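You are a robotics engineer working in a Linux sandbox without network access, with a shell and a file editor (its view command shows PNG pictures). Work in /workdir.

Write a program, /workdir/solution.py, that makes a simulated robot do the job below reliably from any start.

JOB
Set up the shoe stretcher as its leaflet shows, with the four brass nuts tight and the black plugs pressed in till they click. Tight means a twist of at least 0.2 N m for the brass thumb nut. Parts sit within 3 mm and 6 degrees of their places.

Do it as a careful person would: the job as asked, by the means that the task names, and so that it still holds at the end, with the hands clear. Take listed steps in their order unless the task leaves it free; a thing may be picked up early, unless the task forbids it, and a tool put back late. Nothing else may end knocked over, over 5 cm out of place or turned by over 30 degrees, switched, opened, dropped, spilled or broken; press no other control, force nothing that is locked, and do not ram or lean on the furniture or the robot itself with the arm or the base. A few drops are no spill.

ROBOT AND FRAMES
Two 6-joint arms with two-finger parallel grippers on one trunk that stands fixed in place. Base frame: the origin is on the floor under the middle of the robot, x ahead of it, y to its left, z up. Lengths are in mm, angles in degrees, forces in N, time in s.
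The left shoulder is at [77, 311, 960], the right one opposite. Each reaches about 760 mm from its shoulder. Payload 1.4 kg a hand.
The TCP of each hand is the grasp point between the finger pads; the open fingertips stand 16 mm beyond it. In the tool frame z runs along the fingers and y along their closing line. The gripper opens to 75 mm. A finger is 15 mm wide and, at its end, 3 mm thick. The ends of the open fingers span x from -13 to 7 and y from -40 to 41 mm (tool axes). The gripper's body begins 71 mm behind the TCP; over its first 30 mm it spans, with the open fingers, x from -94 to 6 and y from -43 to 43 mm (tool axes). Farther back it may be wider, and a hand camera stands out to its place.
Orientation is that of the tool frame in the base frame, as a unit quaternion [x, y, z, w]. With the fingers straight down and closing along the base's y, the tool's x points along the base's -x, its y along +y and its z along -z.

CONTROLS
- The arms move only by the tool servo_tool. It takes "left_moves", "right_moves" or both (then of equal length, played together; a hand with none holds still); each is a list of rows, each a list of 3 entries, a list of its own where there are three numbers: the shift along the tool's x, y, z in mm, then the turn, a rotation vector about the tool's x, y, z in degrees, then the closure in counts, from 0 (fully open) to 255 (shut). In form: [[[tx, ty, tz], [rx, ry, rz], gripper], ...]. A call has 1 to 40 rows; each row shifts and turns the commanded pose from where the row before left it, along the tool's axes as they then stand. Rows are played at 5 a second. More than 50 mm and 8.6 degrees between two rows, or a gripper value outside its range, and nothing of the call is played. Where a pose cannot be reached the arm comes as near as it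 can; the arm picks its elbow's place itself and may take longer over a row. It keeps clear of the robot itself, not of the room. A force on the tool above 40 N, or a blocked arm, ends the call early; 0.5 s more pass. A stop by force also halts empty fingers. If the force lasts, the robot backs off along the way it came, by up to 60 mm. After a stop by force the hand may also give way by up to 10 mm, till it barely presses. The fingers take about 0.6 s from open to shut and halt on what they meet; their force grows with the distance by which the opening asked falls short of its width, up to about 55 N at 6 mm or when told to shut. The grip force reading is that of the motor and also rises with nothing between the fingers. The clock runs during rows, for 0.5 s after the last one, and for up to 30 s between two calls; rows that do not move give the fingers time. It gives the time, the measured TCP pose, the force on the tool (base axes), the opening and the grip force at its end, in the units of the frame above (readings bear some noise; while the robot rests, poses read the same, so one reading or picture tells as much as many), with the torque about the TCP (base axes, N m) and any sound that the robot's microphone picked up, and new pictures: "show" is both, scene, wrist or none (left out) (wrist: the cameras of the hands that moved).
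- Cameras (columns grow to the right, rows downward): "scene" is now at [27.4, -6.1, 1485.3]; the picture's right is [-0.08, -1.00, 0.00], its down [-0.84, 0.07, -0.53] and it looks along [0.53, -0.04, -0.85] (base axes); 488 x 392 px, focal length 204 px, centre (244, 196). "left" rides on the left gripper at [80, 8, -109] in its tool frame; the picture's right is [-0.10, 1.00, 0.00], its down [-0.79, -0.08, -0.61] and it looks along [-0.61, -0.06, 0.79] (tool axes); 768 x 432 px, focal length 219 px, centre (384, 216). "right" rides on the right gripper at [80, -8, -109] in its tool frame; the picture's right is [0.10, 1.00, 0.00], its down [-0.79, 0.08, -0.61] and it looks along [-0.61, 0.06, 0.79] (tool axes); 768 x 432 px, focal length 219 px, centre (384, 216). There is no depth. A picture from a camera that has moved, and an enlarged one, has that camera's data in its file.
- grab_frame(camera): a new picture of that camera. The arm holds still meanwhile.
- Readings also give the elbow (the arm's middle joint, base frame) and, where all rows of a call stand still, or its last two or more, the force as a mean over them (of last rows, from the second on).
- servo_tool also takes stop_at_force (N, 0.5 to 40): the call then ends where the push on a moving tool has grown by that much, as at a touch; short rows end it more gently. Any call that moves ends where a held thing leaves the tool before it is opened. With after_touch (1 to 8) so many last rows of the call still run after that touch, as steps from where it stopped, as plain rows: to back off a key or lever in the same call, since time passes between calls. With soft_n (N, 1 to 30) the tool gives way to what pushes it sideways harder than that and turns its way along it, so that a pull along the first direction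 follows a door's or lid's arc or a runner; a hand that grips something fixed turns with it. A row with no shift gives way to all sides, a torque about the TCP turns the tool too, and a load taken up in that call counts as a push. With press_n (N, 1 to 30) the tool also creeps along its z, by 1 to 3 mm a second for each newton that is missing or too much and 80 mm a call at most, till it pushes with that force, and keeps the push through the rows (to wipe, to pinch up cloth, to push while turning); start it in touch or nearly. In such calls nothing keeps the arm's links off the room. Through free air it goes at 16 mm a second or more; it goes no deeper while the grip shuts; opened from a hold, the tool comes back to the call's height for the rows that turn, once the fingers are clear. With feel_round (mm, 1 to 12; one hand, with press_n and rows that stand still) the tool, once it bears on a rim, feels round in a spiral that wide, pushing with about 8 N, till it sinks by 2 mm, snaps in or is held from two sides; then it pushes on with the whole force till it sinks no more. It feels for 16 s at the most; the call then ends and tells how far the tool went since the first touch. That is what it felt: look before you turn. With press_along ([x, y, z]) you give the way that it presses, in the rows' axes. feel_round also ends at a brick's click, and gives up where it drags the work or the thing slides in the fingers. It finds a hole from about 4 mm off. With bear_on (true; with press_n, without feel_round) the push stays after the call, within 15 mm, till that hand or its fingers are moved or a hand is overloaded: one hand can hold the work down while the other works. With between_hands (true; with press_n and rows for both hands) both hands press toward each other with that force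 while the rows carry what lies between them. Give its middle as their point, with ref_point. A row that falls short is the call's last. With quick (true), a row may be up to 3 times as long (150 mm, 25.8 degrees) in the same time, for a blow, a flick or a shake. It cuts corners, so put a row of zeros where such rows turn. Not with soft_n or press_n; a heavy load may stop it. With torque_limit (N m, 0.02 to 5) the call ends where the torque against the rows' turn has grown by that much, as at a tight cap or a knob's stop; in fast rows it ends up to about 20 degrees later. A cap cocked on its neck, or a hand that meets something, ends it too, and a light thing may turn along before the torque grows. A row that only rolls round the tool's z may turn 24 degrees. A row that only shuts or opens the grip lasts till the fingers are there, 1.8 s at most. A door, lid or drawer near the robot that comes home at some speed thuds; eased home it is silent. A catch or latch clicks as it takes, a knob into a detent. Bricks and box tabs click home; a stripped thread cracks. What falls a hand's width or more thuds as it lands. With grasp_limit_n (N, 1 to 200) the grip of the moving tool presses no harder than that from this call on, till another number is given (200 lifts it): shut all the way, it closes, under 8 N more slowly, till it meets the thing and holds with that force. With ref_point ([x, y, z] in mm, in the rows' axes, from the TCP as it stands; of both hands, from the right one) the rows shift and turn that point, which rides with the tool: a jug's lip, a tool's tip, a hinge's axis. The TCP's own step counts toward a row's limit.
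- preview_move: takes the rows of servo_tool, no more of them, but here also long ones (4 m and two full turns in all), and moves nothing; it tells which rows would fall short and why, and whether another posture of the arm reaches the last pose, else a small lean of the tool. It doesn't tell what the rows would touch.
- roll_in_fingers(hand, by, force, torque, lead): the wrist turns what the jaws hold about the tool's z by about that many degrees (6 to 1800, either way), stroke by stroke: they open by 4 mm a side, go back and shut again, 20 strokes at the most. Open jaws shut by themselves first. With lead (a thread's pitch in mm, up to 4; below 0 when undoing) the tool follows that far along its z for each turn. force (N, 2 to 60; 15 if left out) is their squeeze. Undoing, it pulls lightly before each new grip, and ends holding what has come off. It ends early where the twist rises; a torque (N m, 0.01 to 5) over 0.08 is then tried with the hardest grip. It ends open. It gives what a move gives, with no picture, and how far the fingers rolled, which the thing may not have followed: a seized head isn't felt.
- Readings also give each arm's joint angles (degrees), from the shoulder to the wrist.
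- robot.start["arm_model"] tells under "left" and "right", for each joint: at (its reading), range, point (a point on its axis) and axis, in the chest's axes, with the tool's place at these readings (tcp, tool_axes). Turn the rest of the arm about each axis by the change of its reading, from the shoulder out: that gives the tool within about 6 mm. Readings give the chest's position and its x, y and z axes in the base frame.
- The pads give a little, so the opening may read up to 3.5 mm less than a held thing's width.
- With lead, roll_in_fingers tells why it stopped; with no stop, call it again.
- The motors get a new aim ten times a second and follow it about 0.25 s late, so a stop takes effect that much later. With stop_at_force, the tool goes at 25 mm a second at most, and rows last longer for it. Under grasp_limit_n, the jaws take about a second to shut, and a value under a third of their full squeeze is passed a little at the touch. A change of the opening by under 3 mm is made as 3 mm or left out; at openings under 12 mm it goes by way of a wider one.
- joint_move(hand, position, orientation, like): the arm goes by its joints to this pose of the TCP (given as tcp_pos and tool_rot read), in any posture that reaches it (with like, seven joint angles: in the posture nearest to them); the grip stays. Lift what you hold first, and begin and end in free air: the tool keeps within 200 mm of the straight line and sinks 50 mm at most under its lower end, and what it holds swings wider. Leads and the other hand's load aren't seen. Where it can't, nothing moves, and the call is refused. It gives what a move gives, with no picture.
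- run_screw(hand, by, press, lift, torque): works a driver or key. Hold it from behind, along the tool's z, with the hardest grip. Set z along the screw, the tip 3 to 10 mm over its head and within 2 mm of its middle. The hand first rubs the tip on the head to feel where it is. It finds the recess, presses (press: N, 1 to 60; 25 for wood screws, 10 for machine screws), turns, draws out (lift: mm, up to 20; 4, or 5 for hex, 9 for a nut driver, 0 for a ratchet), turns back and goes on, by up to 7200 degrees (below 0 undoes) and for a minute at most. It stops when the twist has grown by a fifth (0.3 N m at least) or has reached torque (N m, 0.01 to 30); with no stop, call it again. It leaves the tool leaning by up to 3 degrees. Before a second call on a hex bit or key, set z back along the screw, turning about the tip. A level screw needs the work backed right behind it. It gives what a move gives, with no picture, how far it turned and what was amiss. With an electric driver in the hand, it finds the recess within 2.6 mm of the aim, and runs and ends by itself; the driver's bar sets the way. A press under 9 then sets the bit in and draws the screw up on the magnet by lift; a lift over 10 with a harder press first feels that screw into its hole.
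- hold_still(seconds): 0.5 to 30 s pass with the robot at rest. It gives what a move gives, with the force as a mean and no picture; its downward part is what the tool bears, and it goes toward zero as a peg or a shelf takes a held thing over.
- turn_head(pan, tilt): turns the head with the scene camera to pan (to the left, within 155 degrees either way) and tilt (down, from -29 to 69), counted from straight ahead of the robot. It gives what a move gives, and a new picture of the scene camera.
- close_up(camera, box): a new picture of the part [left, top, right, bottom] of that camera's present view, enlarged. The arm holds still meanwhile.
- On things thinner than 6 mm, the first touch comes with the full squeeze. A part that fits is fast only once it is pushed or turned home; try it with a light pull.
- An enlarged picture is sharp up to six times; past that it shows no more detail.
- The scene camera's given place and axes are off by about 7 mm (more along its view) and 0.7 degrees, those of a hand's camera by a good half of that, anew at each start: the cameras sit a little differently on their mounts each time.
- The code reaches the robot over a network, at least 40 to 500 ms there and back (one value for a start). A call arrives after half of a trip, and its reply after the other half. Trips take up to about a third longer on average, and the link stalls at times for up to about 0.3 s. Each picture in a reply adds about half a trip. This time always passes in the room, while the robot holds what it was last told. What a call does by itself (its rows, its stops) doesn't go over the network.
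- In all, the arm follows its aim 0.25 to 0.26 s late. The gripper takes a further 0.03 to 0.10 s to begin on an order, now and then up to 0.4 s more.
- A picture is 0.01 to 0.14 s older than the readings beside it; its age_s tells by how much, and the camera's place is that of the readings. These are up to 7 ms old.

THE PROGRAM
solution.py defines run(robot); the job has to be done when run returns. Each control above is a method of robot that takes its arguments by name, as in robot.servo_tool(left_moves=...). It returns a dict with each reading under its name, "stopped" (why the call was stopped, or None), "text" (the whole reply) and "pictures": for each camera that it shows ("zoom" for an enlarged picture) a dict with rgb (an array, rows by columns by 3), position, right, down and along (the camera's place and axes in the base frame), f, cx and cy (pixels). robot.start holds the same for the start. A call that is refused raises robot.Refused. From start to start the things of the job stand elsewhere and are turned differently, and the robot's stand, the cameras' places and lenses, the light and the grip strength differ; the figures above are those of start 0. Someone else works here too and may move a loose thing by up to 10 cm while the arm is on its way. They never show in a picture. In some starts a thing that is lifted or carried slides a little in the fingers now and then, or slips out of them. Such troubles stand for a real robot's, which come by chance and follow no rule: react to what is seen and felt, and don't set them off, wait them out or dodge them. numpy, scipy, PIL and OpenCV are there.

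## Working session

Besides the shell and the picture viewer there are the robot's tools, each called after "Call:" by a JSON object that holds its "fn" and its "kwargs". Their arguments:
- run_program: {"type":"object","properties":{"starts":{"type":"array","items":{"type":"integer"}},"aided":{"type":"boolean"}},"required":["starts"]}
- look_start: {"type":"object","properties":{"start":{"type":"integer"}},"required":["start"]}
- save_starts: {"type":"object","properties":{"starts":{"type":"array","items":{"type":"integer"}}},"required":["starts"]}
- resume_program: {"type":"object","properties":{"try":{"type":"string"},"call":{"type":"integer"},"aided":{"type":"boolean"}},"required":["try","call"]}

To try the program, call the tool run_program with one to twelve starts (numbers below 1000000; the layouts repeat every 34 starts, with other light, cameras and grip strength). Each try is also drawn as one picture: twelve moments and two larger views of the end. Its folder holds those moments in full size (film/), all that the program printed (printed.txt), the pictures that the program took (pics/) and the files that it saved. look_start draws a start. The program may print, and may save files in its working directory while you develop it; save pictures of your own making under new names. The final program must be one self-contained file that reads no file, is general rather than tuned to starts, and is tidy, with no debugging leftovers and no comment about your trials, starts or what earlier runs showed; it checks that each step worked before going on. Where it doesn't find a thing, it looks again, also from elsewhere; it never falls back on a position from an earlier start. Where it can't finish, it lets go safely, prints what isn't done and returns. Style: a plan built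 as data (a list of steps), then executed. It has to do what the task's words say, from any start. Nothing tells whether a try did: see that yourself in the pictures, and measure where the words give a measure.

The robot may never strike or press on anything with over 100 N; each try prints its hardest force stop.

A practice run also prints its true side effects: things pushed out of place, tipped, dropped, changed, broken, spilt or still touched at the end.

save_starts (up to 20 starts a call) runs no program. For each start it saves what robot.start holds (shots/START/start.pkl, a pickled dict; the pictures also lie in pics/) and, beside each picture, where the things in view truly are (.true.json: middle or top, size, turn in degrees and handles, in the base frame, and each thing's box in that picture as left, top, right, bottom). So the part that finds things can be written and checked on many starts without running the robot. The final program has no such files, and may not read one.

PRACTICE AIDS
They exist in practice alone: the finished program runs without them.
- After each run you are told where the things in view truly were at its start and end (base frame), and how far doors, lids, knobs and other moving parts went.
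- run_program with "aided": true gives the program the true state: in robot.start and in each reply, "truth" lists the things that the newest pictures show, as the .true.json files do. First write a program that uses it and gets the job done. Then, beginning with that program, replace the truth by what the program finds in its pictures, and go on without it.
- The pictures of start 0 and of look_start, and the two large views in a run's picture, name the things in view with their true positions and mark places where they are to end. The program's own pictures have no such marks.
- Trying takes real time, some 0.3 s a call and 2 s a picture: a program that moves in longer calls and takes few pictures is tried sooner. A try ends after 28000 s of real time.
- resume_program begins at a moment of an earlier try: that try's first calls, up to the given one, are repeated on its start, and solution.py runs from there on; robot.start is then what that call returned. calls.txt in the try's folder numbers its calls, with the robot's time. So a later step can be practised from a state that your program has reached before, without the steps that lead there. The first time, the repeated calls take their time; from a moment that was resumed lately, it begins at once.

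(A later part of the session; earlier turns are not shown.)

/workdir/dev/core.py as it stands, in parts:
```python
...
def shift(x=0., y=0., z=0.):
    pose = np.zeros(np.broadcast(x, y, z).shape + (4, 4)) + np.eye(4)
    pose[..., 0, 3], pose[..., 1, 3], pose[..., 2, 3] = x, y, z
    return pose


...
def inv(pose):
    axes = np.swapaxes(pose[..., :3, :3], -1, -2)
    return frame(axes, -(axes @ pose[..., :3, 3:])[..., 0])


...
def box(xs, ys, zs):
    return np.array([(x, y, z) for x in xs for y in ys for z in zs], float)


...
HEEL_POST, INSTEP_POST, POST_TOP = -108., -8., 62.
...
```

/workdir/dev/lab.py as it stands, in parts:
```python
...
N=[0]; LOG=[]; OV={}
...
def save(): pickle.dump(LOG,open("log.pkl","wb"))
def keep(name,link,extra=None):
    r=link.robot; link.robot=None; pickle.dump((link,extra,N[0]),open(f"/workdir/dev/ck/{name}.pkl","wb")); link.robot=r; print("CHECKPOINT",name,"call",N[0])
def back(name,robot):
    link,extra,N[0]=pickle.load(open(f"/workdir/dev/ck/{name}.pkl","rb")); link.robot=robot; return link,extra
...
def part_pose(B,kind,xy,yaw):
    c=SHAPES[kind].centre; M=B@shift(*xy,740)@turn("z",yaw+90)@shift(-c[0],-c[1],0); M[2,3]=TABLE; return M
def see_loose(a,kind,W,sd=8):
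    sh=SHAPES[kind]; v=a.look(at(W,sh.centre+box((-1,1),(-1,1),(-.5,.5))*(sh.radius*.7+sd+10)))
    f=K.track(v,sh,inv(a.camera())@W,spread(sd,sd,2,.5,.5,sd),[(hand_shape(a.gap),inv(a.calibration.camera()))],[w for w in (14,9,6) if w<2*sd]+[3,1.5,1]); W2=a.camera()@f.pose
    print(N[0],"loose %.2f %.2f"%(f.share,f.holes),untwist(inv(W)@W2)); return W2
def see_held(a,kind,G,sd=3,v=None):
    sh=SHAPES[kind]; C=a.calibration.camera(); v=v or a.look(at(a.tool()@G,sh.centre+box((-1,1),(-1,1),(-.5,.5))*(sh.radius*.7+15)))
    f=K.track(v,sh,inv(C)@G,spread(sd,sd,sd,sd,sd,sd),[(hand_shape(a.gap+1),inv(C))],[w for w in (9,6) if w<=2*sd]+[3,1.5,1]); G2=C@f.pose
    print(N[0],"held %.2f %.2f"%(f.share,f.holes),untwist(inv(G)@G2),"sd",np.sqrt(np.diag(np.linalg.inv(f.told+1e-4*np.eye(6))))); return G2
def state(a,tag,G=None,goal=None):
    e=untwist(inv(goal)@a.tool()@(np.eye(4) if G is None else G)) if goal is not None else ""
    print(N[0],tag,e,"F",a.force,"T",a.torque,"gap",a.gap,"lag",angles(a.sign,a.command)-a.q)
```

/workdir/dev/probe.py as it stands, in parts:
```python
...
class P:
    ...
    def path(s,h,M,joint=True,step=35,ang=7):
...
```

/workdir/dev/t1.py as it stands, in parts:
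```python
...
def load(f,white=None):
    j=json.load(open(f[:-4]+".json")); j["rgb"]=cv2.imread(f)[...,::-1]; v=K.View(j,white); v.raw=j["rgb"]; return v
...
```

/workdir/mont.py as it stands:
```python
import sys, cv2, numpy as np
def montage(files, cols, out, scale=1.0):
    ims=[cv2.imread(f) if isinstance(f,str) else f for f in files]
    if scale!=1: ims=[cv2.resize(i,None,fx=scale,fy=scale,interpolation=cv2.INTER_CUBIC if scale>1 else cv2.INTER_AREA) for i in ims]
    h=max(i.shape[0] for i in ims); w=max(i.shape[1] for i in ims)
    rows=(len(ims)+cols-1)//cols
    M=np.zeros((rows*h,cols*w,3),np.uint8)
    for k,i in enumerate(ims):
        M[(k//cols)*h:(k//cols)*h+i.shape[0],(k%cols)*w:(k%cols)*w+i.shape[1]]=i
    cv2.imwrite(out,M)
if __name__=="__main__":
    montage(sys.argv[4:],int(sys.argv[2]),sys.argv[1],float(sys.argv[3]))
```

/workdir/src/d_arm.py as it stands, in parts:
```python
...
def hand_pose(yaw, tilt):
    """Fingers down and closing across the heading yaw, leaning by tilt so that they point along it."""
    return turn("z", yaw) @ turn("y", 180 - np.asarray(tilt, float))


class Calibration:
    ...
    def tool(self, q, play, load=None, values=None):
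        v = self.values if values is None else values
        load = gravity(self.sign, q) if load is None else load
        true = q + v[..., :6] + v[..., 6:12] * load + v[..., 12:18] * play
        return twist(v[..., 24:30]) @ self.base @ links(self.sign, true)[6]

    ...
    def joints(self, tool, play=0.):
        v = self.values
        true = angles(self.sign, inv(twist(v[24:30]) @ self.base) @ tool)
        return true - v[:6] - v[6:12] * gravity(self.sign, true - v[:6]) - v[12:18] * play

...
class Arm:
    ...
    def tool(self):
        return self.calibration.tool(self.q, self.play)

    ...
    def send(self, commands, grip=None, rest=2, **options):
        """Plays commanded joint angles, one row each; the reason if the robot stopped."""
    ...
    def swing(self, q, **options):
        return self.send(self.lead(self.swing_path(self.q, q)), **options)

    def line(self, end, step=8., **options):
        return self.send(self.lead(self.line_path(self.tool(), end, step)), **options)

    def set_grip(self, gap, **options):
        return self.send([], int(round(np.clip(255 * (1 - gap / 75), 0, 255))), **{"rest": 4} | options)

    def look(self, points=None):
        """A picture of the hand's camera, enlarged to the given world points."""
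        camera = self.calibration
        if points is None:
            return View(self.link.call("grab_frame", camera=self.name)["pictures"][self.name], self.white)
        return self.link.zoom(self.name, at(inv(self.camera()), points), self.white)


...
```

```bash
cd /workdir; cat dev/lab.py; cat solution.py; cat build.py
```

```text
"""dev harness: overlays, logs, checkpoints"""
import core as K, numpy as np, cv2, pickle, os, copy
from core import *
np.set_printoptions(precision=2,suppress=True,linewidth=220)
N=[0]; LOG=[]; OV={}
_call=K.Link.call
def call(s,control,**kw):
    r=_call(s,control,**kw); N[0]+=1
    LOG.append({k:v for k,v in r.items() if k!="pictures"}|dict(n=N[0],call=control,kw=kw,cmd={h:a.command.copy() for h,a in s.arms.items()},q={h:a.q for h,a in s.arms.items()}))
    if r.get("stopped"): print("   !",N[0],control,r["stopped"])
    for k in r:
        if "sound" in k or "hear" in k: print("   !",N[0],k,r[k])
    return r
K.Link.call=call
_track=K.track
def track(view,shape,guess,doubt,cover=(),*a,**k):
    f=_track(view,shape,guess,doubt,cover,*a,**k)
    if OV.get("view") is not view: OV.update(view=view,im=np.uint8(np.clip(view.rgb[...,::-1]/255,0,1)**.7*255).copy(),n=N[0])
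    im=OV["im"]
    for pose,col in ((guess,(0,0,255)),(f.pose,(0,255,0))):
        for u in view.pixels(at(pose,visible_edges(view,shape,pose,cover)[1])).round().astype(int): im[u[1]:u[1]+(2 if col[1] else 1),u[0]:u[0]+(2 if col[1] else 1)]=col
    os.makedirs("ov",exist_ok=True); cv2.putText(im,str(OV["n"]),(3,16),0,.6,(255,0,255),2); cv2.imwrite(f"ov/{OV['n']:04d}.jpg",im,[1,88]); return f
K.track=track
def save(): pickle.dump(LOG,open("log.pkl","wb"))
def keep(name,link,extra=None):
    r=link.robot; link.robot=None; pickle.dump((link,extra,N[0]),open(f"/workdir/dev/ck/{name}.pkl","wb")); link.robot=r; print("CHECKPOINT",name,"call",N[0])
def back(name,robot):
    link,extra,N[0]=pickle.load(open(f"/workdir/dev/ck/{name}.pkl","rb")); link.robot=robot; return link,extra
def widths(D,reach=0):
    sd=np.sqrt(D[:3,:3].trace()+D[3:,3:].trace()*2**2); return [x for x in (40,28,20,14,9,6,3) if x<2.5*sd+3]+[1.5,1]
def see_plate(a,v,cover=(),learn=True):
    cal=a.calibration; G=inv(a.camera()); D=carried(cal.camera_doubt(a.q,a.play),G)
    f=K.track(v,PLATE,G,D,[(hand_shape(a.gap),inv(cal.camera()))]+list(cover),widths(D)); f.err=untwist(inv(a.tool())@inv(cal.camera()@f.pose)); f.world=a.camera()@f.pose
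    if learn and f.share>.5 and f.length>200: cal.learn(a.q,a.play,f)
    return f
def begin(robot,xy,names):
    L=Link(robot); sc=View(robot.start["pictures"]["scene"]); M=K.track(sc,PLATE,inv(sc.given)@shift(*xy,757),spread(20,20,1,.1,.1,4),(),(30,20,10,9)).pose
    PL=sc.given@M; PL=shift(*PL[:2,3],757)@turn("z",heading(PL))
    for n,a in L.arms.items():
        a.calibration.base=inv(PL); a.white=white_of(robot.start["pictures"][n]["rgb"])
    o=L.arms["left" if names==["right"] else "right"]
    if len(names)==1: o.swing(np.array([-30,5,95,70,90,0.]))
    for n in names:
        a=L.arms[n]; s=a.sign; cal=a.calibration
        for x,y,z,yaw,tilt in ((-120,90,170,20,15),(-40,100,130,45,25),(-60,60,130,100,15),(0,160,110,80,35),(0,90,120,0,35),(-90,40,110,-40,20),(-130,70,110,0,0),(-60,120,110,0,40)):
            q=cal.joints(shift(x,-s*y,z)@hand_pose(s*yaw,tilt))
            if not within(q): print("skip"); continue
            a.swing(q,rest=4); v=a.look(); f=see_plate(a,v)
            g=K.track(v,fingers_shape(a.gap),inv(cal.camera()),carried(cal.doubt[18:24,18:24],inv(cal.camera()))+spread(.3,.3,.3,.1,.1,.1),[(Shape([Solid(PALM)]),inv(cal.camera()))],(8,5,3,1.5,1))
            if g.share>.5: cal.learn_fingers(g)
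            print(N[0],"cal %.2f %.2f %.0f"%(f.share,f.holes,f.length),f.err,"fing %.2f"%g.share,cal.values[18:24])
    return L,inv(PL)
def part_pose(B,kind,xy,yaw):
    c=SHAPES[kind].centre; M=B@shift(*xy,740)@turn("z",yaw+90)@shift(-c[0],-c[1],0); M[2,3]=TABLE; return M
def see_loose(a,kind,W,sd=8):
    sh=SHAPES[kind]; v=a.look(at(W,sh.centre+box((-1,1),(-1,1),(-.5,.5))*(sh.radius*.7+sd+10)))
    f=K.track(v,sh,inv(a.camera())@W,spread(sd,sd,2,.5,.5,sd),[(hand_shape(a.gap),inv(a.calibration.camera()))],[w for w in (14,9,6) if w<2*sd]+[3,1.5,1]); W2=a.camera()@f.pose
    print(N[0],"loose %.2f %.2f"%(f.share,f.holes),untwist(inv(W)@W2)); return W2
def see_held(a,kind,G,sd=3,v=None):
    sh=SHAPES[kind]; C=a.calibration.camera(); v=v or a.look(at(a.tool()@G,sh.centre+box((-1,1),(-1,1),(-.5,.5))*(sh.radius*.7+15)))
    f=K.track(v,sh,inv(C)@G,spread(sd,sd,sd,sd,sd,sd),[(hand_shape(a.gap+1),inv(C))],[w for w in (9,6) if w<=2*sd]+[3,1.5,1]); G2=C@f.pose
    print(N[0],"held %.2f %.2f"%(f.share,f.holes),untwist(inv(G)@G2),"sd",np.sqrt(np.diag(np.linalg.inv(f.told+1e-4*np.eye(6))))); return G2
def state(a,tag,G=None,goal=None):
    e=untwist(inv(goal)@a.tool()@(np.eye(4) if G is None else G)) if goal is not None else ""
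    print(N[0],tag,e,"F",a.force,"T",a.torque,"gap",a.gap,"lag",angles(a.sign,a.command)-a.q)
import sys; sys.path.insert(0,"/workdir/dev")
from lab import *
def run(robot):
    L,B=begin(robot,(381,-13),["right"]); a=L.arms["right"]; cal=a.calibration; keep("cal7",L,B)
    kind="heel riser"; W=part_pose(B,kind,(295,-188),-91)
    grasp=shift(14,0,18)@hand_pose(0,10)
    a.swing(cal.joints(shift(z=70)@W@grasp),rest=4); W=see_loose(a,kind,W)
    a.line(shift(z=25)@W@grasp,rest=3); state(a,"above",None,W@grasp); W=see_loose(a,kind,W,2)
    a.line(W@grasp,5,rest=3); state(a,"down",None,W@grasp); W=see_loose(a,kind,W,2)
    a.set_grip(0); state(a,"shut",None,W@grasp); G=inv(a.tool())@W; G=see_held(a,kind,G)
    a.line(shift(z=100)@a.tool(),15,rest=3); G=see_held(a,kind,G)
    goal=shift(HEEL_POST,-66,POST_TOP)
    a.swing(cal.joints(shift(z=25)@goal@inv(G)),rest=4); keep("riser7",L,(B,G))
    for k in range(10):
        a.line(shift(z=4)@goal@inv(G),5,rest=3); state(a,"hover",G,goal)
        v=a.look(box((-150,0),(-125,0),(0,70))); G=see_held(a,kind,G,1,v); f=see_plate(a,v,[(SHAPES[kind],inv(cal.camera())@G)],False); print("    plate %.2f %.2f"%(f.share,f.holes),untwist(inv(goal)@f.world@goal),"=> true",untwist(inv(f.world@goal)@a.tool()@G))
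        a.line(shift(z=25)@goal@inv(G),10,rest=1)
    save()
import glob,sys
src="".join(open(f).read() for f in sorted(glob.glob("/workdir/src/[a-z]_*.py")))
open(sys.argv[1] if len(sys.argv)>1 else "/workdir/dev/core.py","w").write(src)
```

View /workdir/start0/pics/000_scene.png

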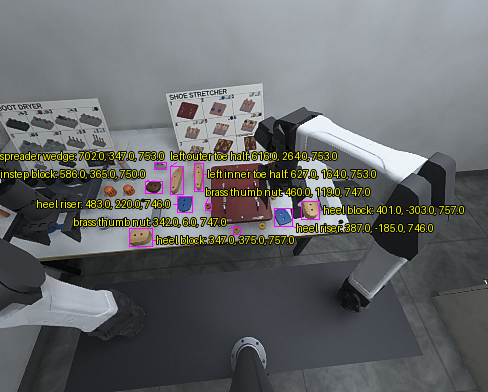

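```bash
cd /workdir; ls v runs runs/017_start7 runs/017_start7/film runs/015_start7/pics dev | head -220; cat runs/017_start7/printed.txt | tail -60
```

```text
dev:
__pycache__
cal_008_start3.pkl
cal_008_start7.pkl
calfit.py
calk_3_left.pkl
calk_3_right.pkl
calk_7_left.pkl
calk_7_right.pkl
ck
core.py
crops.py
data.py
handrect.py
hull.py
kin.py
lab.py
lagfit.py
ortho.py
platefit.py
platev.pkl
plot.py
probe.py
reach.py
shapefit.py
shapes.pkl
t1.py
t2.py
vis.py

runs:
002_start1
003_start0
004_start0
005_start0
006_start0
007_start0
008_start3
008_start7
009_start7
010_start7
011_start7
012_start7
013_start7
014_start7
015_start7
016_start7
017_start7

runs/015_start7/pics:
000_left.json
000_left.png
000_right.json
000_right.png
000_scene.json
000_scene.png
007_zoom.json
007_zoom.png
012_zoom.json
012_zoom.png
016_zoom.json
016_zoom.png
021_zoom.json
021_zoom.png
026_zoom.json
026_zoom.png
032_zoom.json
032_zoom.png
037_zoom.json
037_zoom.png
041_zoom.json
041_zoom.png
046_zoom.json
046_zoom.png
051_zoom.json
051_zoom.png
056_zoom.json
056_zoom.png
062_zoom.json
062_zoom.png
067_zoom.json
067_zoom.png
072_zoom.json
072_zoom.png
076_zoom.json
076_zoom.png
081_zoom.json
081_zoom.png
085_zoom.json
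085_zoom.png
089_zoom.json
089_zoom.png
094_zoom.json
094_zoom.png
099_zoom.json
099_zoom.png
103_zoom.json
103_zoom.png
108_zoom.json
108_zoom.png
114_zoom.json
114_zoom.png
118_zoom.json
118_zoom.png
122_zoom.json
122_zoom.png
125_zoom.json
125_zoom.png
130_zoom.json
130_zoom.png
134_zoom.json
134_zoom.png
138_zoom.json
138_zoom.png
141_zoom.json
141_zoom.png
146_zoom.json
146_zoom.png
149_zoom.json
149_zoom.png
151_zoom.json
151_zoom.png
154_zoom.json
154_zoom.png
157_zoom.json
157_zoom.png
161_zoom.json
161_zoom.png
166_zoom.json
166_zoom.png
170_zoom.json
170_zoom.png
175_zoom.json
175_zoom.png
179_zoom.json
179_zoom.png
184_zoom.json
184_zoom.png
188_zoom.json
188_zoom.png
192_zoom.json
192_zoom.png
196_zoom.json
196_zoom.png
200_zoom.json
200_zoom.png
204_zoom.json
204_zoom.png
208_zoom.json
208_zoom.png
213_zoom.json
213_zoom.png
217_zoom.json
217_zoom.png
221_zoom.json
221_zoom.png
226_zoom.json
226_zoom.png
230_zoom.json
230_zoom.png
234_zoom.json
234_zoom.png
238_zoom.json
238_zoom.png
243_zoom.json
243_zoom.png
247_zoom.json
247_zoom.png
252_zoom.json
252_zoom.png
256_zoom.json
256_zoom.png
260_zoom.json
260_zoom.png
264_zoom.json
264_zoom.png
269_zoom.json
269_zoom.png
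272_zoom.json
272_zoom.png
275_zoom.json
275_zoom.png
279_zoom.json
279_zoom.png
284_zoom.json
284_zoom.png
288_zoom.json
288_zoom.png

runs/017_start7:
calls.txt
film
film.png
log.pkl
ov
pics
printed.txt
solution.py

runs/017_start7/film:
00_0s.png
01_6s.png
02_19s.png
03_26s.png
04_32s.png
05_37s.png
06_50s.png
07_55s.png
08_61s.png
09_66s.png
10_77s.png
11_81s.png

v:
a.png
b.png
s_heel.png
s_inner.png
s_instep.png
s_outer.png
3 cal 0.93 0.79 965 [-14.22   9.33  -4.75  -0.33  -1.92  -1.55] fing 0.83 [ 0.52  4.45 -0.45  0.23  0.22  0.14]
5 cal 0.94 0.75 883 [-0.63 -0.27  0.   -0.38 -0.27  0.16] fing 0.86 [ 0.81  4.16 -0.51  0.06  0.12  0.16]
7 cal 0.91 0.70 787 [ 0.82 -0.35  0.11 -0.26  0.02  0.24] fing 0.61 [ 0.63  3.86 -0.65 -0.07  0.21  0.16]
9 cal 0.71 0.40 693 [-0.27  1.18  0.37 -0.09 -0.21  0.  ] fing 0.81 [ 0.53  3.88 -0.67 -0.07  0.24  0.17]
11 cal 0.97 0.90 658 [-0.08  0.16  0.11  0.06 -0.1   0.01] fing 0.86 [ 0.49  3.87 -0.71 -0.09  0.26  0.18]
13 cal 0.96 0.93 824 [-0.42  0.73  0.15 -0.18 -0.05  0.13] fing 0.86 [ 0.26  3.93 -0.73 -0.08  0.35  0.17]
15 cal 0.95 0.69 599 [ 0.29 -0.23 -0.17  0.08  0.01  0.01] fing 0.72 [ 0.33  3.95 -0.75 -0.08  0.32  0.17]
17 cal 0.71 0.64 583 [ 0.7   0.46 -0.03  0.04  0.03 -0.19] fing 0.88 [ 0.26  3.91 -0.78 -0.11  0.35  0.18]
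CHECKPOINT cal7 call 17
19 loose 0.95 1.00 [ 7.15  6.67  0.81 -0.02 -0.14  0.15]
20 above [ -1.32  -1.86 -24.02   0.21   0.43  -0.07] F [ 0.87 -0.7   2.84] T [0.01 0.15 0.05] gap 75.0 lag [ 0.32  1.18  0.58 -1.2   0.88  0.9 ]
21 loose 0.00 0.00 [ 0.  0. -0. -0.  0. -0.]
22 down [ 2.71 -1.83  0.12  0.13  0.27 -0.1 ] F [ 0.85 -0.48  3.02] T [-0.01  0.08 -0.02] gap 75.0 lag [ 0.4   1.33  0.5  -1.08  0.08  0.2 ]
23 loose 0.00 0.00 [ 0.  0.  0. -0. -0.  0.]
24 shut [ 3.11 -1.79  1.11  0.13  0.32 -0.11] F [-0.04 -1.2   4.3 ] T [ 0.03  0.11 -0.01] gap 0.0 lag [ 0.38  1.11  0.47 -0.87  0.25  0.18]
25 held 0.06 0.57 [ 1.5  -0.45  1.19  0.12  0.28  0.  ] sd [ 31.75   6.66  42.75  37.87  27.3  100.  ]
27 held 0.04 0.37 [-0.12  0.02  0.06 -0.03 -0.05  0.  ] sd [ 24.31  10.05  35.9   52.01  41.64 100.  ]
CHECKPOINT riser7 call 28
29 hover [-2.07 -2.02  1.07 -0.47  0.4  -0.17] F [ 1.3  -0.72  2.9 ] T [0.   0.14 0.04] gap 0.0 lag [ 0.28  0.88  0.64 -1.06  0.9   0.6 ]
30 held 0.03 0.27 [ 0.06 -0.01  0.06 -0.01 -0.    0.  ] sd [ 62.07  11.35  70.21  58.45  52.15 100.  ]
    plate 0.78 0.91 [ 0.12  0.12  0.24  0.   -0.07 -0.06] => true [-2.12 -2.15  0.89 -0.48  0.47 -0.11]
32 hover [-2.02 -1.89  1.5  -0.17  0.12  0.11] F [-0.19  0.59  2.93] T [-0.01  0.13  0.04] gap 0.0 lag [-0.33  1.26  0.26 -0.62  0.86  0.86]
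33 held 0.05 0.56 [ 0.57 -0.37  0.45  0.09  0.13  0.  ] sd [ 46.04   8.64  56.19  47.64  27.27 100.  ]
    plate 0.78 0.90 [ 0.14  0.06  0.28 -0.01 -0.08 -0.01] => true [-1.58 -2.32  1.67 -0.06  0.34  0.12]
35 hover [-1.22 -2.37  3.15 -0.39  0.34 -0.03] F [ 0.88 -0.29  3.12] T [-0.02  0.16  0.08] gap 0.0 lag [ 0.43  1.13  0.85 -1.4   0.95  0.89]
36 held 0.04 0.45 [ 0.05 -0.    0.05 -0.02 -0.03 -0.  ] sd [ 27.12   8.19  32.78  40.75  32.11 100.  ]
    plate 0.76 0.91 [-0.01  0.32  0.25  0.02 -0.07 -0.02] => true [-1.15 -2.69  2.95 -0.43  0.38 -0.01]
38 hover [-2.13 -2.38  3.3  -0.15  0.14  0.09] F [ 0.27 -0.31  2.95] T [-0.08  0.06  0.01] gap 0.0 lag [ 0.34  1.55  0.35 -0.99 -0.14  0.18]
39 held 0.04 0.45 [-0.05 -0.04 -0.04  0.01 -0.05 -0.  ] sd [ 50.36   8.01  59.11  44.2   29.29 100.  ]
    plate 0.77 0.90 [ 0.02  0.32  0.36  0.05 -0.04 -0.02] => true [-2.2  -2.74  2.91 -0.19  0.13  0.11]
41 hover [-2.39 -2.65  2.23 -0.27  0.23  0.08] F [ 0.33 -0.2   3.2 ] T [-0.06  0.1  -0.01] gap 0.0 lag [ 0.07  1.36  0.3  -0.91 -0.14  0.15]
42 held 0.04 0.36 [ 0.06  0.17  0.06 -0.04 -0.   -0.  ] sd [ 62.41   9.34  69.09  49.77  50.75 100.  ]
    plate 0.77 0.90 [-0.06  0.18  0.32  0.04 -0.04 -0.04] => true [-2.26 -2.66  1.97 -0.35  0.26  0.12]
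44 hover [-1.47 -2.55  2.83 -0.29  0.21 -0.04] F [0.22 0.26 2.68] T [-0.08  0.07  0.  ] gap 0.0 lag [ 0.13  1.29  0.56 -1.11 -0.19  0.12]
45 held 0.04 0.45 [-0.04 -0.08 -0.04  0.03 -0.03  0.  ] sd [ 46.34   7.86  56.37  44.12  29.43 100.  ]
    plate 0.77 0.90 [ 0.43 -0.21  0.32  0.02 -0.02 -0.14] => true [-1.94 -2.42  2.47 -0.28  0.21  0.1 ]
47 hover [-2.04 -1.79  3.36 -0.2   0.2   0.08] F [ 0.45 -0.18  2.93] T [-0.09  0.07  0.06] gap 0.0 lag [ 0.28  1.4   0.56 -1.14 -0.21  0.84]
48 held 0.07 0.66 [-0.33  0.09 -0.27 -0.01 -0.11 -0.  ] sd [ 39.72   7.22  50.22  41.19  28.13 100.  ]
    plate 0.77 0.92 [-0.21  0.4   0.31  0.05  0.01 -0.04] => true [-2.17 -2.1   2.78 -0.26  0.08  0.13]
50 hover [-2.   -2.19  2.2  -0.18  0.12  0.  ] F [-0.07  0.76  2.99] T [-0.08  0.06 -0.03] gap 0.0 lag [-0.11  1.37  0.29 -0.78 -0.15  0.02]
51 held 0.05 0.46 [ 0.49 -0.2   0.39  0.05  0.1   0.  ] sd [ 44.37   8.83  54.79  48.1   26.24 100.  ]
    plate 0.76 0.90 [ 0.39  0.02  0.36  0.05 -0.05 -0.1 ] => true [-1.89 -2.4   2.24 -0.19  0.27  0.1 ]
53 hover [-3.52 -3.49  2.46 -0.5   0.51  0.1 ] F [ 0.62 -1.22  5.13] T [-0.04  0.08  0.03] gap 0.0 lag [ 0.31  1.33  0.38 -1.34  0.05  0.92]
54 held 0.03 0.36 [-0.15  0.05 -0.1  -0.03 -0.08 -0.  ] sd [ 62.08   9.93  68.88  51.33  45.46 100.  ]
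    plate 0.75 0.90 [ 0.15  0.53  0.4   0.07 -0.1  -0.03] => true [-3.81 -3.97  1.96 -0.61  0.53  0.13]
56 hover [-2.48 -1.96  3.41 -0.34  0.3   0.15] F [-0.06  0.69  3.28] T [-0.08  0.06  0.03] gap 0.0 lag [-0.4   1.34  0.65 -1.33 -0.22  0.12]
57 held 0.07 0.66 [-0.08  0.02 -0.07 -0.   -0.05 -0.  ] sd [ 28.17   6.28  36.53  33.98  24.81 100.  ]
    plate 0.76 0.92 [-0.48  0.37  0.18  0.02  0.01  0.03] => true [-2.1  -2.31  3.17 -0.36  0.24  0.13]
```

```bash
cd /workdir; ls runs/002_start1/pics runs/003_start0/pics runs/004_start0/pics runs/017_start7/ov; cat runs/002_start1/calls.txt | head -30; cat shots/7/pics/000_scene.true.json | head -60
```

```text
runs/002_start1/pics:
000_left.json
000_left.png
000_right.json
000_right.png
000_scene.json
000_scene.png

runs/003_start0/pics:
000_left.json
000_left.png
000_right.json
000_right.png
000_scene.json
000_scene.png
001_zoom.json
001_zoom.png
002_zoom.json
002_zoom.png
003_zoom.json
003_zoom.png
004_zoom.json
004_zoom.png
005_zoom.json
005_zoom.png
006_zoom.json
006_zoom.png
007_zoom.json
007_zoom.png
008_zoom.json
008_zoom.png

runs/004_start0/pics:
000_left.json
000_left.png
000_right.json
000_right.png
000_scene.json
000_scene.png

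runs/017_start7/ov:
0000.jpg
0003.jpg
0005.jpg
0007.jpg
0009.jpg
0011.jpg
0013.jpg
0015.jpg
0017.jpg
0019.jpg
0021.jpg
0023.jpg
0025.jpg
0027.jpg
0030.jpg
0033.jpg
0036.jpg
0039.jpg
0042.jpg
0045.jpg
0048.jpg
0051.jpg
0054.jpg
0057.jpg
{"time_s": 0.0, "things": [{"name": "left outer toe half", "centre": [448.0, 246.0, 753.0], "size": [46.0, 146.0, 26.0], "yaw": -103.0, "tilt": 0, "foot_top_z": [740.0, 766.0], "box": [158, 167, 181, 198]}, {"name": "left inner toe half", "centre": [442.0, 140.0, 753.0], "size": [43.0, 153.0, 26.0], "yaw": -94.0, "tilt": 0, "foot_top_z": [740.0, 766.0], "box": [192, 161, 204, 199]}, {"name": "spreader wedge", "centre": [373.0, 400.0, 753.0], "size": [27.0, 43.0, 26.0], "yaw": -6.0, "tilt": 0, "foot_top_z": [740.0, 766.0], "box": [115, 195, 132, 204]}, {"name": "instep block", "centre": [484.0, 376.0, 750.0], "size": [58.0, 64.0, 20.0], "yaw": -162.0, "tilt": 0, "foot_top_z": [740.0, 760.0], "box": [126, 165, 144, 181]}, {"name": "heel riser", "centre": [286.0, 141.0, 746.0], "size": [58.0, 72.0, 12.0], "yaw": -97.0, "tilt": 0, "foot_top_z": [740.0, 752.0], "box": [187, 209, 206, 230]}, {"name": "heel block", "centre": [194.0, 226.0, 757.0], "size": [58.0, 72.0, 34.0], "yaw": 2.0, "tilt": 0, "foot_top_z": [740.0, 774.0], "box": [155, 237, 180, 249]}, {"name": "right outer toe half", "centre": [446.0, -263.0, 753.0], "size": [46.0, 146.0, 26.0], "yaw": -99.0, "tilt": 0, "foot_top_z": [740.0, 766.0], "box": [302, 164, 313, 192]}, {"name": "right inner toe half", "centre": [444.0, -177.0, 753.0], "size": [43.0, 153.0, 26.0], "yaw": -82.0, "tilt": 0, "foot_top_z": [740.0, 766.0], "box": [275, 158, 290, 195]}, {"name": "spreader wedge", "centre": [606.0, -311.0, 753.0], "size": [27.0, 43.0, 26.0], "yaw": -27.0, "tilt": 0, "foot_top_z": [740.0, 766.0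], "box": [307, 134, 318, 145]}, {"name": "instep block", "centre": [512.0, -376.0, 750.0], "size": [58.0, 64.0, 20.0], "yaw": -83.0, "tilt": 0, "foot_top_z": [740.0, 760.0], "box": [323, 151, 341, 166]}, {"name": "heel riser", "centre": [295.0, -188.0, 746.0], "size": [58.0, 72.0, 12.0], "yaw": -91.0, "tilt": 0, "foot_top_z": [740.0, 752.0], "box": [282, 202, 300, 223]}, {"name": "heel block", "centre": [311.0, -308.0, 757.0], "size": [58.0, 72.0, 34.0], "yaw": -84.0, "tilt": 0, "foot_top_z": [740.0, 774.0], "box": [314, 194, 336, 217]}, {"name": "pressure plug", "centre": [608.0, 346.0, 749.0], "size": [18.0, 18.0, 22.0], "yaw": 42.0, "tilt": 90, "foot_top_z": [737.0, 761.0]}, {"name": "pressure plug", "centre": [245.0, 397.0, 749.0], "size": [18.0, 18.0, 22.0], "yaw": -87.0, "tilt": 90, "foot_top_z": [740.0, 758.0], "box": [114, 232, 122, 237]}, {"name": "brass thumb nut", "centre": [196.0, -115.0, 747.0], "size": [27.0, 27.0, 14.0], "yaw": 177.0, "tilt": 0, "foot_top_z": [740.0, 754.0], "box": [269, 237, 278, 243]}, {"name": "brass thumb nut", "centre": [189.0, 151.0, 747.0], "size": [27.0, 27.0, 14.0], "yaw": 21.0, "tilt": 0, "foot_top_z": [740.0, 754.0], "box": [187, 243, 196, 248]}]}cat: runs/002_start1/calls.txt: No such file or directory
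```

View /workdir/runs/017_start7/film.png

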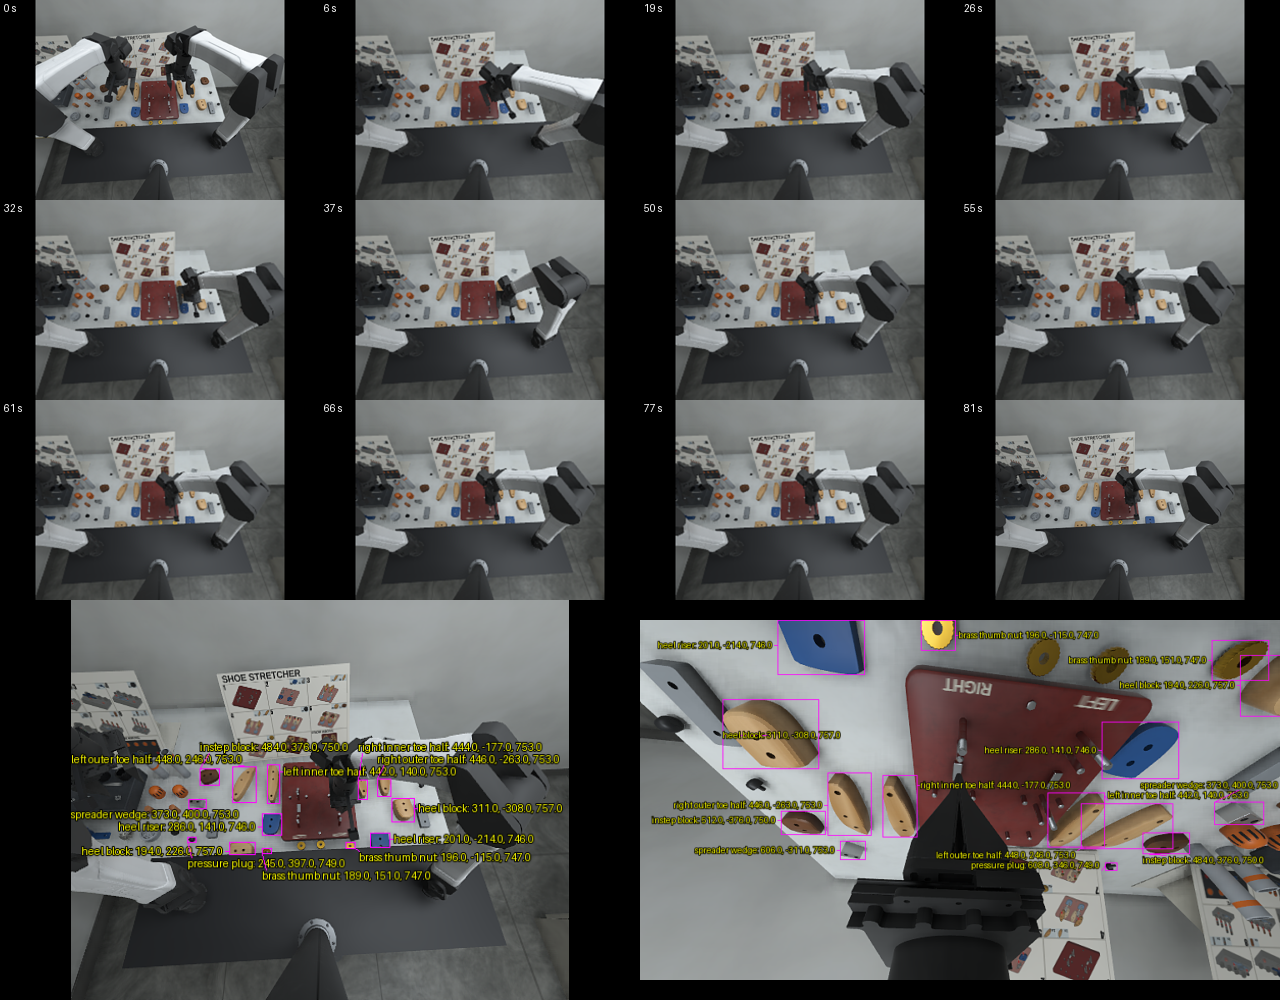

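```bash
cd /workdir; python3 - <<'E'
import pickle
L=pickle.load(open("runs/017_start7/log.pkl","rb"))
print(L[21]["text"]); print([k for k in L[21]]); print(L[23]["text"])
E
cat > solution.py <<'E'
import sys; sys.path.insert(0,"/workdir/dev")
from lab import *
def txt(): print("     TEXT",LOG[-1]["text"][:900].replace("\n"," | "))
def run(robot):
    L,B=back("cal7",robot); a=L.arms["right"]; cal=a.calibration
    kind="heel riser"; W=part_pose(B,kind,(295,-188),-91)
    grasp=shift(14,0,18)@hand_pose(0,10)
    a.swing(cal.joints(shift(z=70)@W@grasp),rest=4)
    a.line(shift(z=25)@W@grasp,rest=3); W=see_loose(a,kind,W,8)
    W=part_pose(B,kind,(201,-214),-93)
    grasp=shift(14,0,18)@hand_pose(0,0)
    a.line(shift(z=60)@W@grasp,15,rest=3); W=see_loose(a,kind,W,8)
    a.line(shift(z=25)@W@grasp,rest=3); state(a,"above",None,W@grasp); W=see_loose(a,kind,W,2)
    a.line(W@grasp,5,rest=3); state(a,"down",None,W@grasp); W=see_loose(a,kind,W,2)
    a.set_grip(0); state(a,"shut",None,W@grasp); txt(); G=inv(a.tool())@W; G=see_held(a,kind,G)
    a.line(shift(z=100)@a.tool(),15,rest=3); G=see_held(a,kind,G)
    goal=shift(HEEL_POST,-66,POST_TOP)
    a.swing(cal.joints(shift(z=25)@goal@inv(G)),rest=4); keep("riser7",L,(B,G))
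    a.line(shift(z=4)@goal@inv(G),5,rest=3); state(a,"hover",G,goal)
    v=a.look(box((-150,0),(-125,0),(0,70))); G=see_held(a,kind,G,1,v); state(a,"hover",G,goal)
    print(robot.preview_move(right_moves=[[[0,0,10],[0,0,0],255]])["text"]); N[0]+=1
    down=(inv(a.tool())[:3,:3]@[0,0,-1.]).tolist()
    a.send([],rest=3,press_n=8,feel_round=5,press_along=down); txt(); state(a,"felt",G,goal)
    G=see_held(a,kind,G,2)
    a.send([],rest=5); state(a,"rest",G,goal); txt()
    a.send([],rest=5); state(a,"rest",G,goal)
    save()
E
```

```text
clock: 36.7
left_tcp_pos: [310.5, 446.9, 994.1]
left_tool_rot: [-0.258, 0.962, 0.027, 0.082]
left_force: [2.6, 0.7, 1.2]
left_mean force: [2.6, 1.25, 1.02]
left_ft_torque: [-0.1, 0.02, 0.04]
left_finger_gap: 75.0
left_finger_force: 0.0
left_joint angles: [-30.1, 4.5, 0.0, 95.8, 69.8, 90.6, -0.1]
left_elbow: [95.0, 320.0, 1223.0]
right_tcp_pos: [294.3, -190.5, 757.2]
right_tool_rot: [0.017, 0.997, -0.002, 0.075]
right_force: [0.9, -0.9, 3.2]
right_mean force: [0.85, -0.48, 3.02]
right_ft_torque: [-0.01, 0.08, -0.02]
right_finger_gap: 75.0
right_finger_force: 0.0
right_joint angles: [23.3, 21.6, 0.0, 136.2, 14.5, 93.7, 25.1]
right_elbow: [166.9, -254.0, 1206.0]
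right joints allow a turn about the tool's z of: [90.0, -150.0]
chest position: [0.1, -0.1, 960.2]
chest axes: [[1.0, 0.0, 0.0], [0.0, 1.0, 0.0], [0.0, 0.0, 1.0]]
head pan, tilt: [-2.8, 64.2]
['stopped', 'text', 'clock', 'left_tcp_pos', 'left_tool_rot', 'left_force', 'left_mean force', 'left_ft_torque', 'left_finger_gap', 'left_finger_force', 'left_joint angles', 'left_elbow', 'right_tcp_pos', 'right_tool_rot', 'right_force', 'right_mean force', 'right_ft_torque', 'right_finger_gap', 'right_finger_force', 'right_joint angles', 'right_elbow', "right joints allow a turn about the tool's z of", 'chest position', 'chest axes', 'head pan, tilt', 'n', 'call', 'kw', 'cmd', 'q']
clock: 38.7
left_tcp_pos: [310.5, 446.9, 994.1]
left_tool_rot: [-0.258, 0.962, 0.027, 0.082]
left_force: [3.3, 0.8, 1.0]
left_mean force: [2.56, 1.21, 0.98]
left_ft_torque: [-0.08, 0.03, 0.02]
left_finger_gap: 75.0
left_finger_force: 0.0
left_joint angles: [-30.1, 4.5, 0.0, 95.8, 69.8, 90.6, -0.1]
left_elbow: [95.0, 320.0, 1223.0]
right_tcp_pos: [293.8, -190.0, 756.1]
right_tool_rot: [0.017, 0.997, 0.0, 0.074]
right_force: [0.1, -1.6, 4.9]
right_mean force: [-0.04, -1.2, 4.3]
right_ft_torque: [0.03, 0.11, -0.01]
right_finger_gap: 0.0
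right_finger_force: 41.3
right_joint angles: [23.3, 21.8, 0.0, 136.2, 14.3, 93.6, 25.1]
right_elbow: [167.9, -252.8, 1205.2]
right joints allow a turn about the tool's z of: [90.0, -150.0]
chest position: [0.1, -0.1, 960.2]
chest axes: [[1.0, 0.0, 0.0], [0.0, 1.0, 0.0], [0.0, 0.0, 1.0]]
head pan, tilt: [-2.8, 64.2]
```

Call:
{"fn": "resume_program", "kwargs": {"try": "017_start7", "call": 17}}

```text
start 7: the program ran to its end; ended at 72 s after 21 calls; force stops 0; side effects: riser right is still touched; picture: runs/018_start7/film.png
truly, at the start (base frame, mm): left outer toe half middle [448.0, 246.0, 753.0], turned -103.0 degrees; left inner toe half middle [442.0, 140.0, 753.0], turned -94.0 degrees; spreader wedge middle [373.0, 400.0, 753.0], turned -6.0 degrees; instep block middle [484.0, 376.0, 750.0], turned -162.0 degrees; heel riser middle [286.0, 141.0, 746.0], turned -97.0 degrees; heel block middle [194.0, 226.0, 757.0], turned 2.0 degrees; right outer toe half middle [446.0, -263.0, 753.0], turned -99.0 degrees; right inner toe half middle [444.0, -177.0, 753.0], turned -82.0 degrees; spreader wedge middle [606.0, -311.0, 753.0], turned -27.0 degrees; instep block middle [512.0, -376.0, 750.0], turned -83.0 degrees; heel riser middle [295.0, -188.0, 746.0], turned -91.0 degrees; heel block middle [311.0, -308.0, 757.0], turned -84.0 degrees; pressure plug middle [608.0, 346.0, 749.0], turned 42.0 degrees; pressure plug middle [245.0, 397.0, 749.0], turned -87.0 degrees; brass thumb nut middle [196.0, -115.0, 747.0], turned 177.0 degrees; brass thumb nut middle [189.0, 151.0, 747.0], turned 21.0 degrees
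truly, at the end (base frame, mm): left outer toe half middle [448.0, 246.0, 753.0], turned -103.0 degrees; left inner toe half middle [442.0, 140.0, 753.0], turned -94.0 degrees; spreader wedge middle [373.0, 400.0, 753.0], turned -6.0 degrees; instep block middle [484.0, 376.0, 750.0], turned -162.0 degrees; heel riser middle [286.0, 141.0, 746.0], turned -97.0 degrees; heel block middle [194.0, 226.0, 757.0], turned 2.0 degrees; right outer toe half middle [446.0, -263.0, 753.0], turned -99.0 degrees; right inner toe half middle [444.0, -177.0, 753.0], turned -82.0 degrees; spreader wedge middle [606.0, -311.0, 753.0], turned -27.0 degrees; instep block middle [512.0, -376.0, 750.0], turned -83.0 degrees; heel riser middle [277.0, -87.0, 808.0], turned -90.0 degrees; heel block middle [311.0, -308.0, 757.0], turned -84.0 degrees; pressure plug middle [608.0, 346.0, 749.0], turned 42.0 degrees; pressure plug middle [245.0, 397.0, 749.0], turned -87.0 degrees; brass thumb nut middle [196.0, -115.0, 747.0], turned 177.0 degrees; brass thumb nut middle [189.0, 151.0, 747.0], turned 21.0 degrees
t sank and bears again, or is held from two sides; the commanded pose is now the measured one
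     TEXT clock: 68.9 | left_tcp_pos: [310.8, 446.8, 994.3] | left_tool_rot: [-0.258, 0.962, 0.028, 0.084] | left_force: [-1.0, 0.1, 0.2] | left_mean force: [2.12, 0.87, 0.71] | left_ft_torque: [-0.01, 0.01, 0.01] | left_finger_gap: 75.0 | left_finger_force: 0.0 | left_joint angles: [-30.1, 4.3, 0.0, 95.9, 69.7, 90.6, -0.1] | left_elbow: [95.0, 320.1, 1223.1] | right_tcp_pos: [276.5, -89.0, 819.5] | right_tool_rot: [0.004, 0.999, -0.009, -0.031] | right_force: [0.4, 0.8, 1.5] | right_mean force: [-0.47, -0.14, 9.43] | right_ft_torque: [0.0, -0.03, 0.01] | right_finger_gap: 57.0 | right_finger_force: 53.9 | right_joint angles: [38.3, 26.7, 0.0, 110.6, 46.1, 88.6, 38.7] | right_elbow: [168.9, -214.1, 1196.2] | right joints allow a turn about the tool's z of: [80.0, -160.0] | the right tool went since the first touch: [2.8, -0.2, -17.3] | chest position: [0.1, -0.1, 960.2] | chest axes: [[1.0, 0.0, 0.0], [0.0, 1.0, 0.0], [0.0, 0.0, 1.0]] | head 
35 felt [  0.22  -1.29 -16.67  -0.56   1.55   0.37] F [-0.47 -0.14  9.43] T [ 0.   -0.03  0.01] gap 57.0 lag [ 0.35 -2.56  0.89  1.23  1.72  0.08]
36 held 0.91 0.61 [ 0.01 -0.01  0.01  0.18  0.02  0.04] sd [0.16 0.08 0.33 0.39 0.39 0.21]
37 rest [  0.03  -1.23 -16.63  -0.34   1.62   0.41] F [-0.23  0.18  1.1 ] T [-0.01 -0.02 -0.02] gap 57.0 lag [ 0.35 -2.53  0.88  1.21  1.78  0.08]
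     TEXT clock: 70.7 | left_tcp_pos: [310.8, 446.8, 994.3] | left_tool_rot: [-0.258, 0.962, 0.028, 0.084] | left_force: [0.4, 0.0, 0.5] | left_mean force: [0.19, -0.14, 0.02] | left_ft_torque: [0.01, -0.03, 0.01] | left_finger_gap: 75.0 | left_finger_force: 0.1 | left_joint angles: [-30.1, 4.3, 0.0, 95.9, 69.7, 90.6, -0.1] | left_elbow: [95.0, 320.1, 1223.1] | right_tcp_pos: [276.2, -89.0, 819.7] | right_tool_rot: [0.004, 0.999, -0.009, -0.031] | right_force: [0.3, 0.4, 1.0] | right_mean force: [-0.23, 0.18, 1.1] | right_ft_torque: [-0.01, -0.02, -0.02] | right_finger_gap: 57.0 | right_finger_force: 54.0 | right_joint angles: [38.3, 26.7, 0.0, 110.6, 46.1, 88.5, 38.7] | right_elbow: [168.9, -214.1, 1196.2] | right joints allow a turn about the tool's z of: [80.0, -160.0] | chest position: [0.1, -0.1, 960.2] | chest axes: [[1.0, 0.0, 0.0], [0.0, 1.0, 0.0], [0.0, 0.0, 1.0]] | head pan, tilt: [-2.8, 64.2]
38 rest [  0.03  -1.23 -16.63  -0.34   1.62   0.41] F [-0.27  0.37  0.75] T [-0.02  0.   -0.02] gap 57.0 lag [ 0.35 -2.53  0.88  1.21  1.78  0.08]
```

```bash
cd /workdir; grep -v TEXT runs/018_start7/printed.txt | cut -c1-400; cat runs/018_start7/calls.txt | tail -12 | cut -c1-200; python3 mont.py v/a.png 2 0.9 runs/018_start7/ov/00{25,28,32,36}.jpg; ls runs/018_start7/ov
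```

```text
20 loose 0.00 0.00 [ 0.  0. -0. -0. -0.  0.]
22 loose 0.23 0.00 [ 5.92  6.63  0.5   0.01 -0.   -0.29]
23 above [  3.62  -2.08 -23.77   0.36   0.63   0.14] F [ 0.7  -1.51  3.41] T [-0.11  0.07  0.04] gap 75.0 lag [ 0.36  0.8   0.6  -1.24 -1.04  0.71]
24 loose 0.00 0.00 [ 0.  0. -0.  0. -0. -0.]
25 down [ 3.62 -1.83  0.79  0.37  0.64  0.  ] F [ 1.05 -1.24  3.22] T [0.   0.05 0.03] gap 75.0 lag [ 0.27  0.83  0.71 -1.36 -0.13 -0.04]
26 loose 0.00 0.00 [ 0.04  0.09  0.04 -0.   -0.    0.04]
27 shut [ 3.73 -1.8   1.12  0.33  0.55 -0.03] F [ 2.34 -1.42  5.04] T [-0.11  0.14  0.02] gap 57.0 lag [ 0.21  0.83  0.6  -1.16 -0.13 -0.02]
28 held 0.00 0.00 [ 0.28  0.47  0.24 -0.09 -0.02  0.1 ] sd [45.   22.11 67.24 93.58 55.19 19.05]
30 held 0.71 0.78 [ 0.5  -2.12  0.1   0.27  0.01 -0.66] sd [0.21 0.08 0.34 0.39 0.33 0.21]
CHECKPOINT riser7 call 31
32 hover [-2.21 -0.71  1.46 -0.18  0.17 -0.01] F [-0.21  0.76  2.41] T [-0.01  0.15 -0.04] gap 57.0 lag [-0.27  1.18  0.42 -0.68  0.84 -1.03]
33 held 1.00 1.00 [-0.1   0.02  0.03 -0.03 -0.13  0.03] sd [0.15 0.08 0.27 0.39 0.29 0.21]
33 hover [-2.31 -0.68  1.49 -0.22  0.03  0.03] F [-0.21  0.76  2.41] T [-0.01  0.15 -0.04] gap 57.0 lag [-0.27  1.18  0.42 -0.68  0.84 -1.03]
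every row is in reach
   ! 35 servo_tool stopped in row 3 (right hand): it sank and bears again, or is held from two sides; the commanded pose is now the measured one
35 felt [  0.22  -1.29 -16.67  -0.56   1.55   0.37] F [-0.47 -0.14  9.43] T [ 0.   -0.03  0.01] gap 57.0 lag [ 0.35 -2.56  0.89  1.23  1.72  0.08]
36 held 0.91 0.61 [ 0.01 -0.01  0.01  0.18  0.02  0.04] sd [0.16 0.08 0.33 0.39 0.39 0.21]
37 rest [  0.03  -1.23 -16.63  -0.34   1.62   0.41] F [-0.23  0.18  1.1 ] T [-0.01 -0.02 -0.02] gap 57.0 lag [ 0.35 -2.53  0.88  1.21  1.78  0.08]
38 rest [  0.03  -1.23 -16.63  -0.34   1.62   0.41] F [-0.27  0.37  0.75] T [-0.02  0.   -0.02] gap 57.0 lag [ 0.35 -2.53  0.88  1.21  1.78  0.08]
27 43.5 s servo_tool
28 43.5 s close_up
29 46.2 s servo_tool
30 46.4 s close_up
31 49.0 s servo_tool
32 51.3 s servo_tool
33 51.4 s close_up
34 51.5 s preview_move
35 68.9 s servo_tool
36 69.0 s close_up
37 70.7 s servo_tool
38 72.3 s servo_tool
0020.jpg
0022.jpg
0024.jpg
0026.jpg
0028.jpg
0030.jpg
0033.jpg
0036.jpg[ WARN:0@0.007] global loadsave.cpp:275 findDecoder imread_('runs/018_start7/ov/0025.jpg'): can't open/read file: check file path/integrity
[ WARN:0@0.008] global loadsave.cpp:275 findDecoder imread_('runs/018_start7/ov/0032.jpg'): can't open/read file: check file path/integrity
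Traceback (most recent call last):
  File "/workdir/mont.py", line 12, in <module>
    montage(sys.argv[4:],int(sys.argv[2]),sys.argv[1],float(sys.argv[3]))
    ~~~~~~~^^^^^^^^^^^^^^^^^^^^^^^^^^^^^^^^^^^^^^^^^^^^^^^^^^^^^^^^^^^^^^
  File "/workdir/mont.py", line 4, in montage
    if scale!=1: ims=[cv2.resize(i,None,fx=scale,fy=scale,interpolation=cv2.INTER_CUBIC if scale>1 else cv2.INTER_AREA) for i in ims]
                      ~~~~~~~~~~^^^^^^^^^^^^^^^^^^^^^^^^^^^^^^^^^^^^^^^^^^^^^^^^^^^^^^^^^^^^^^^^^^^^^^^^^^^^^^^^^^^^^^^
cv2.error: OpenCV(4.12.0) /io/opencv/modules/imgproc/src/resize.cpp:4208: error: (-215:Assertion failed) !ssize.empty() in function 'resize'
```

```bash
cd /workdir; python3 mont.py v/a.png 2 0.8 runs/018_start7/ov/00{22,24,28,30,33,36}.jpg
```

```text
(no output)
```

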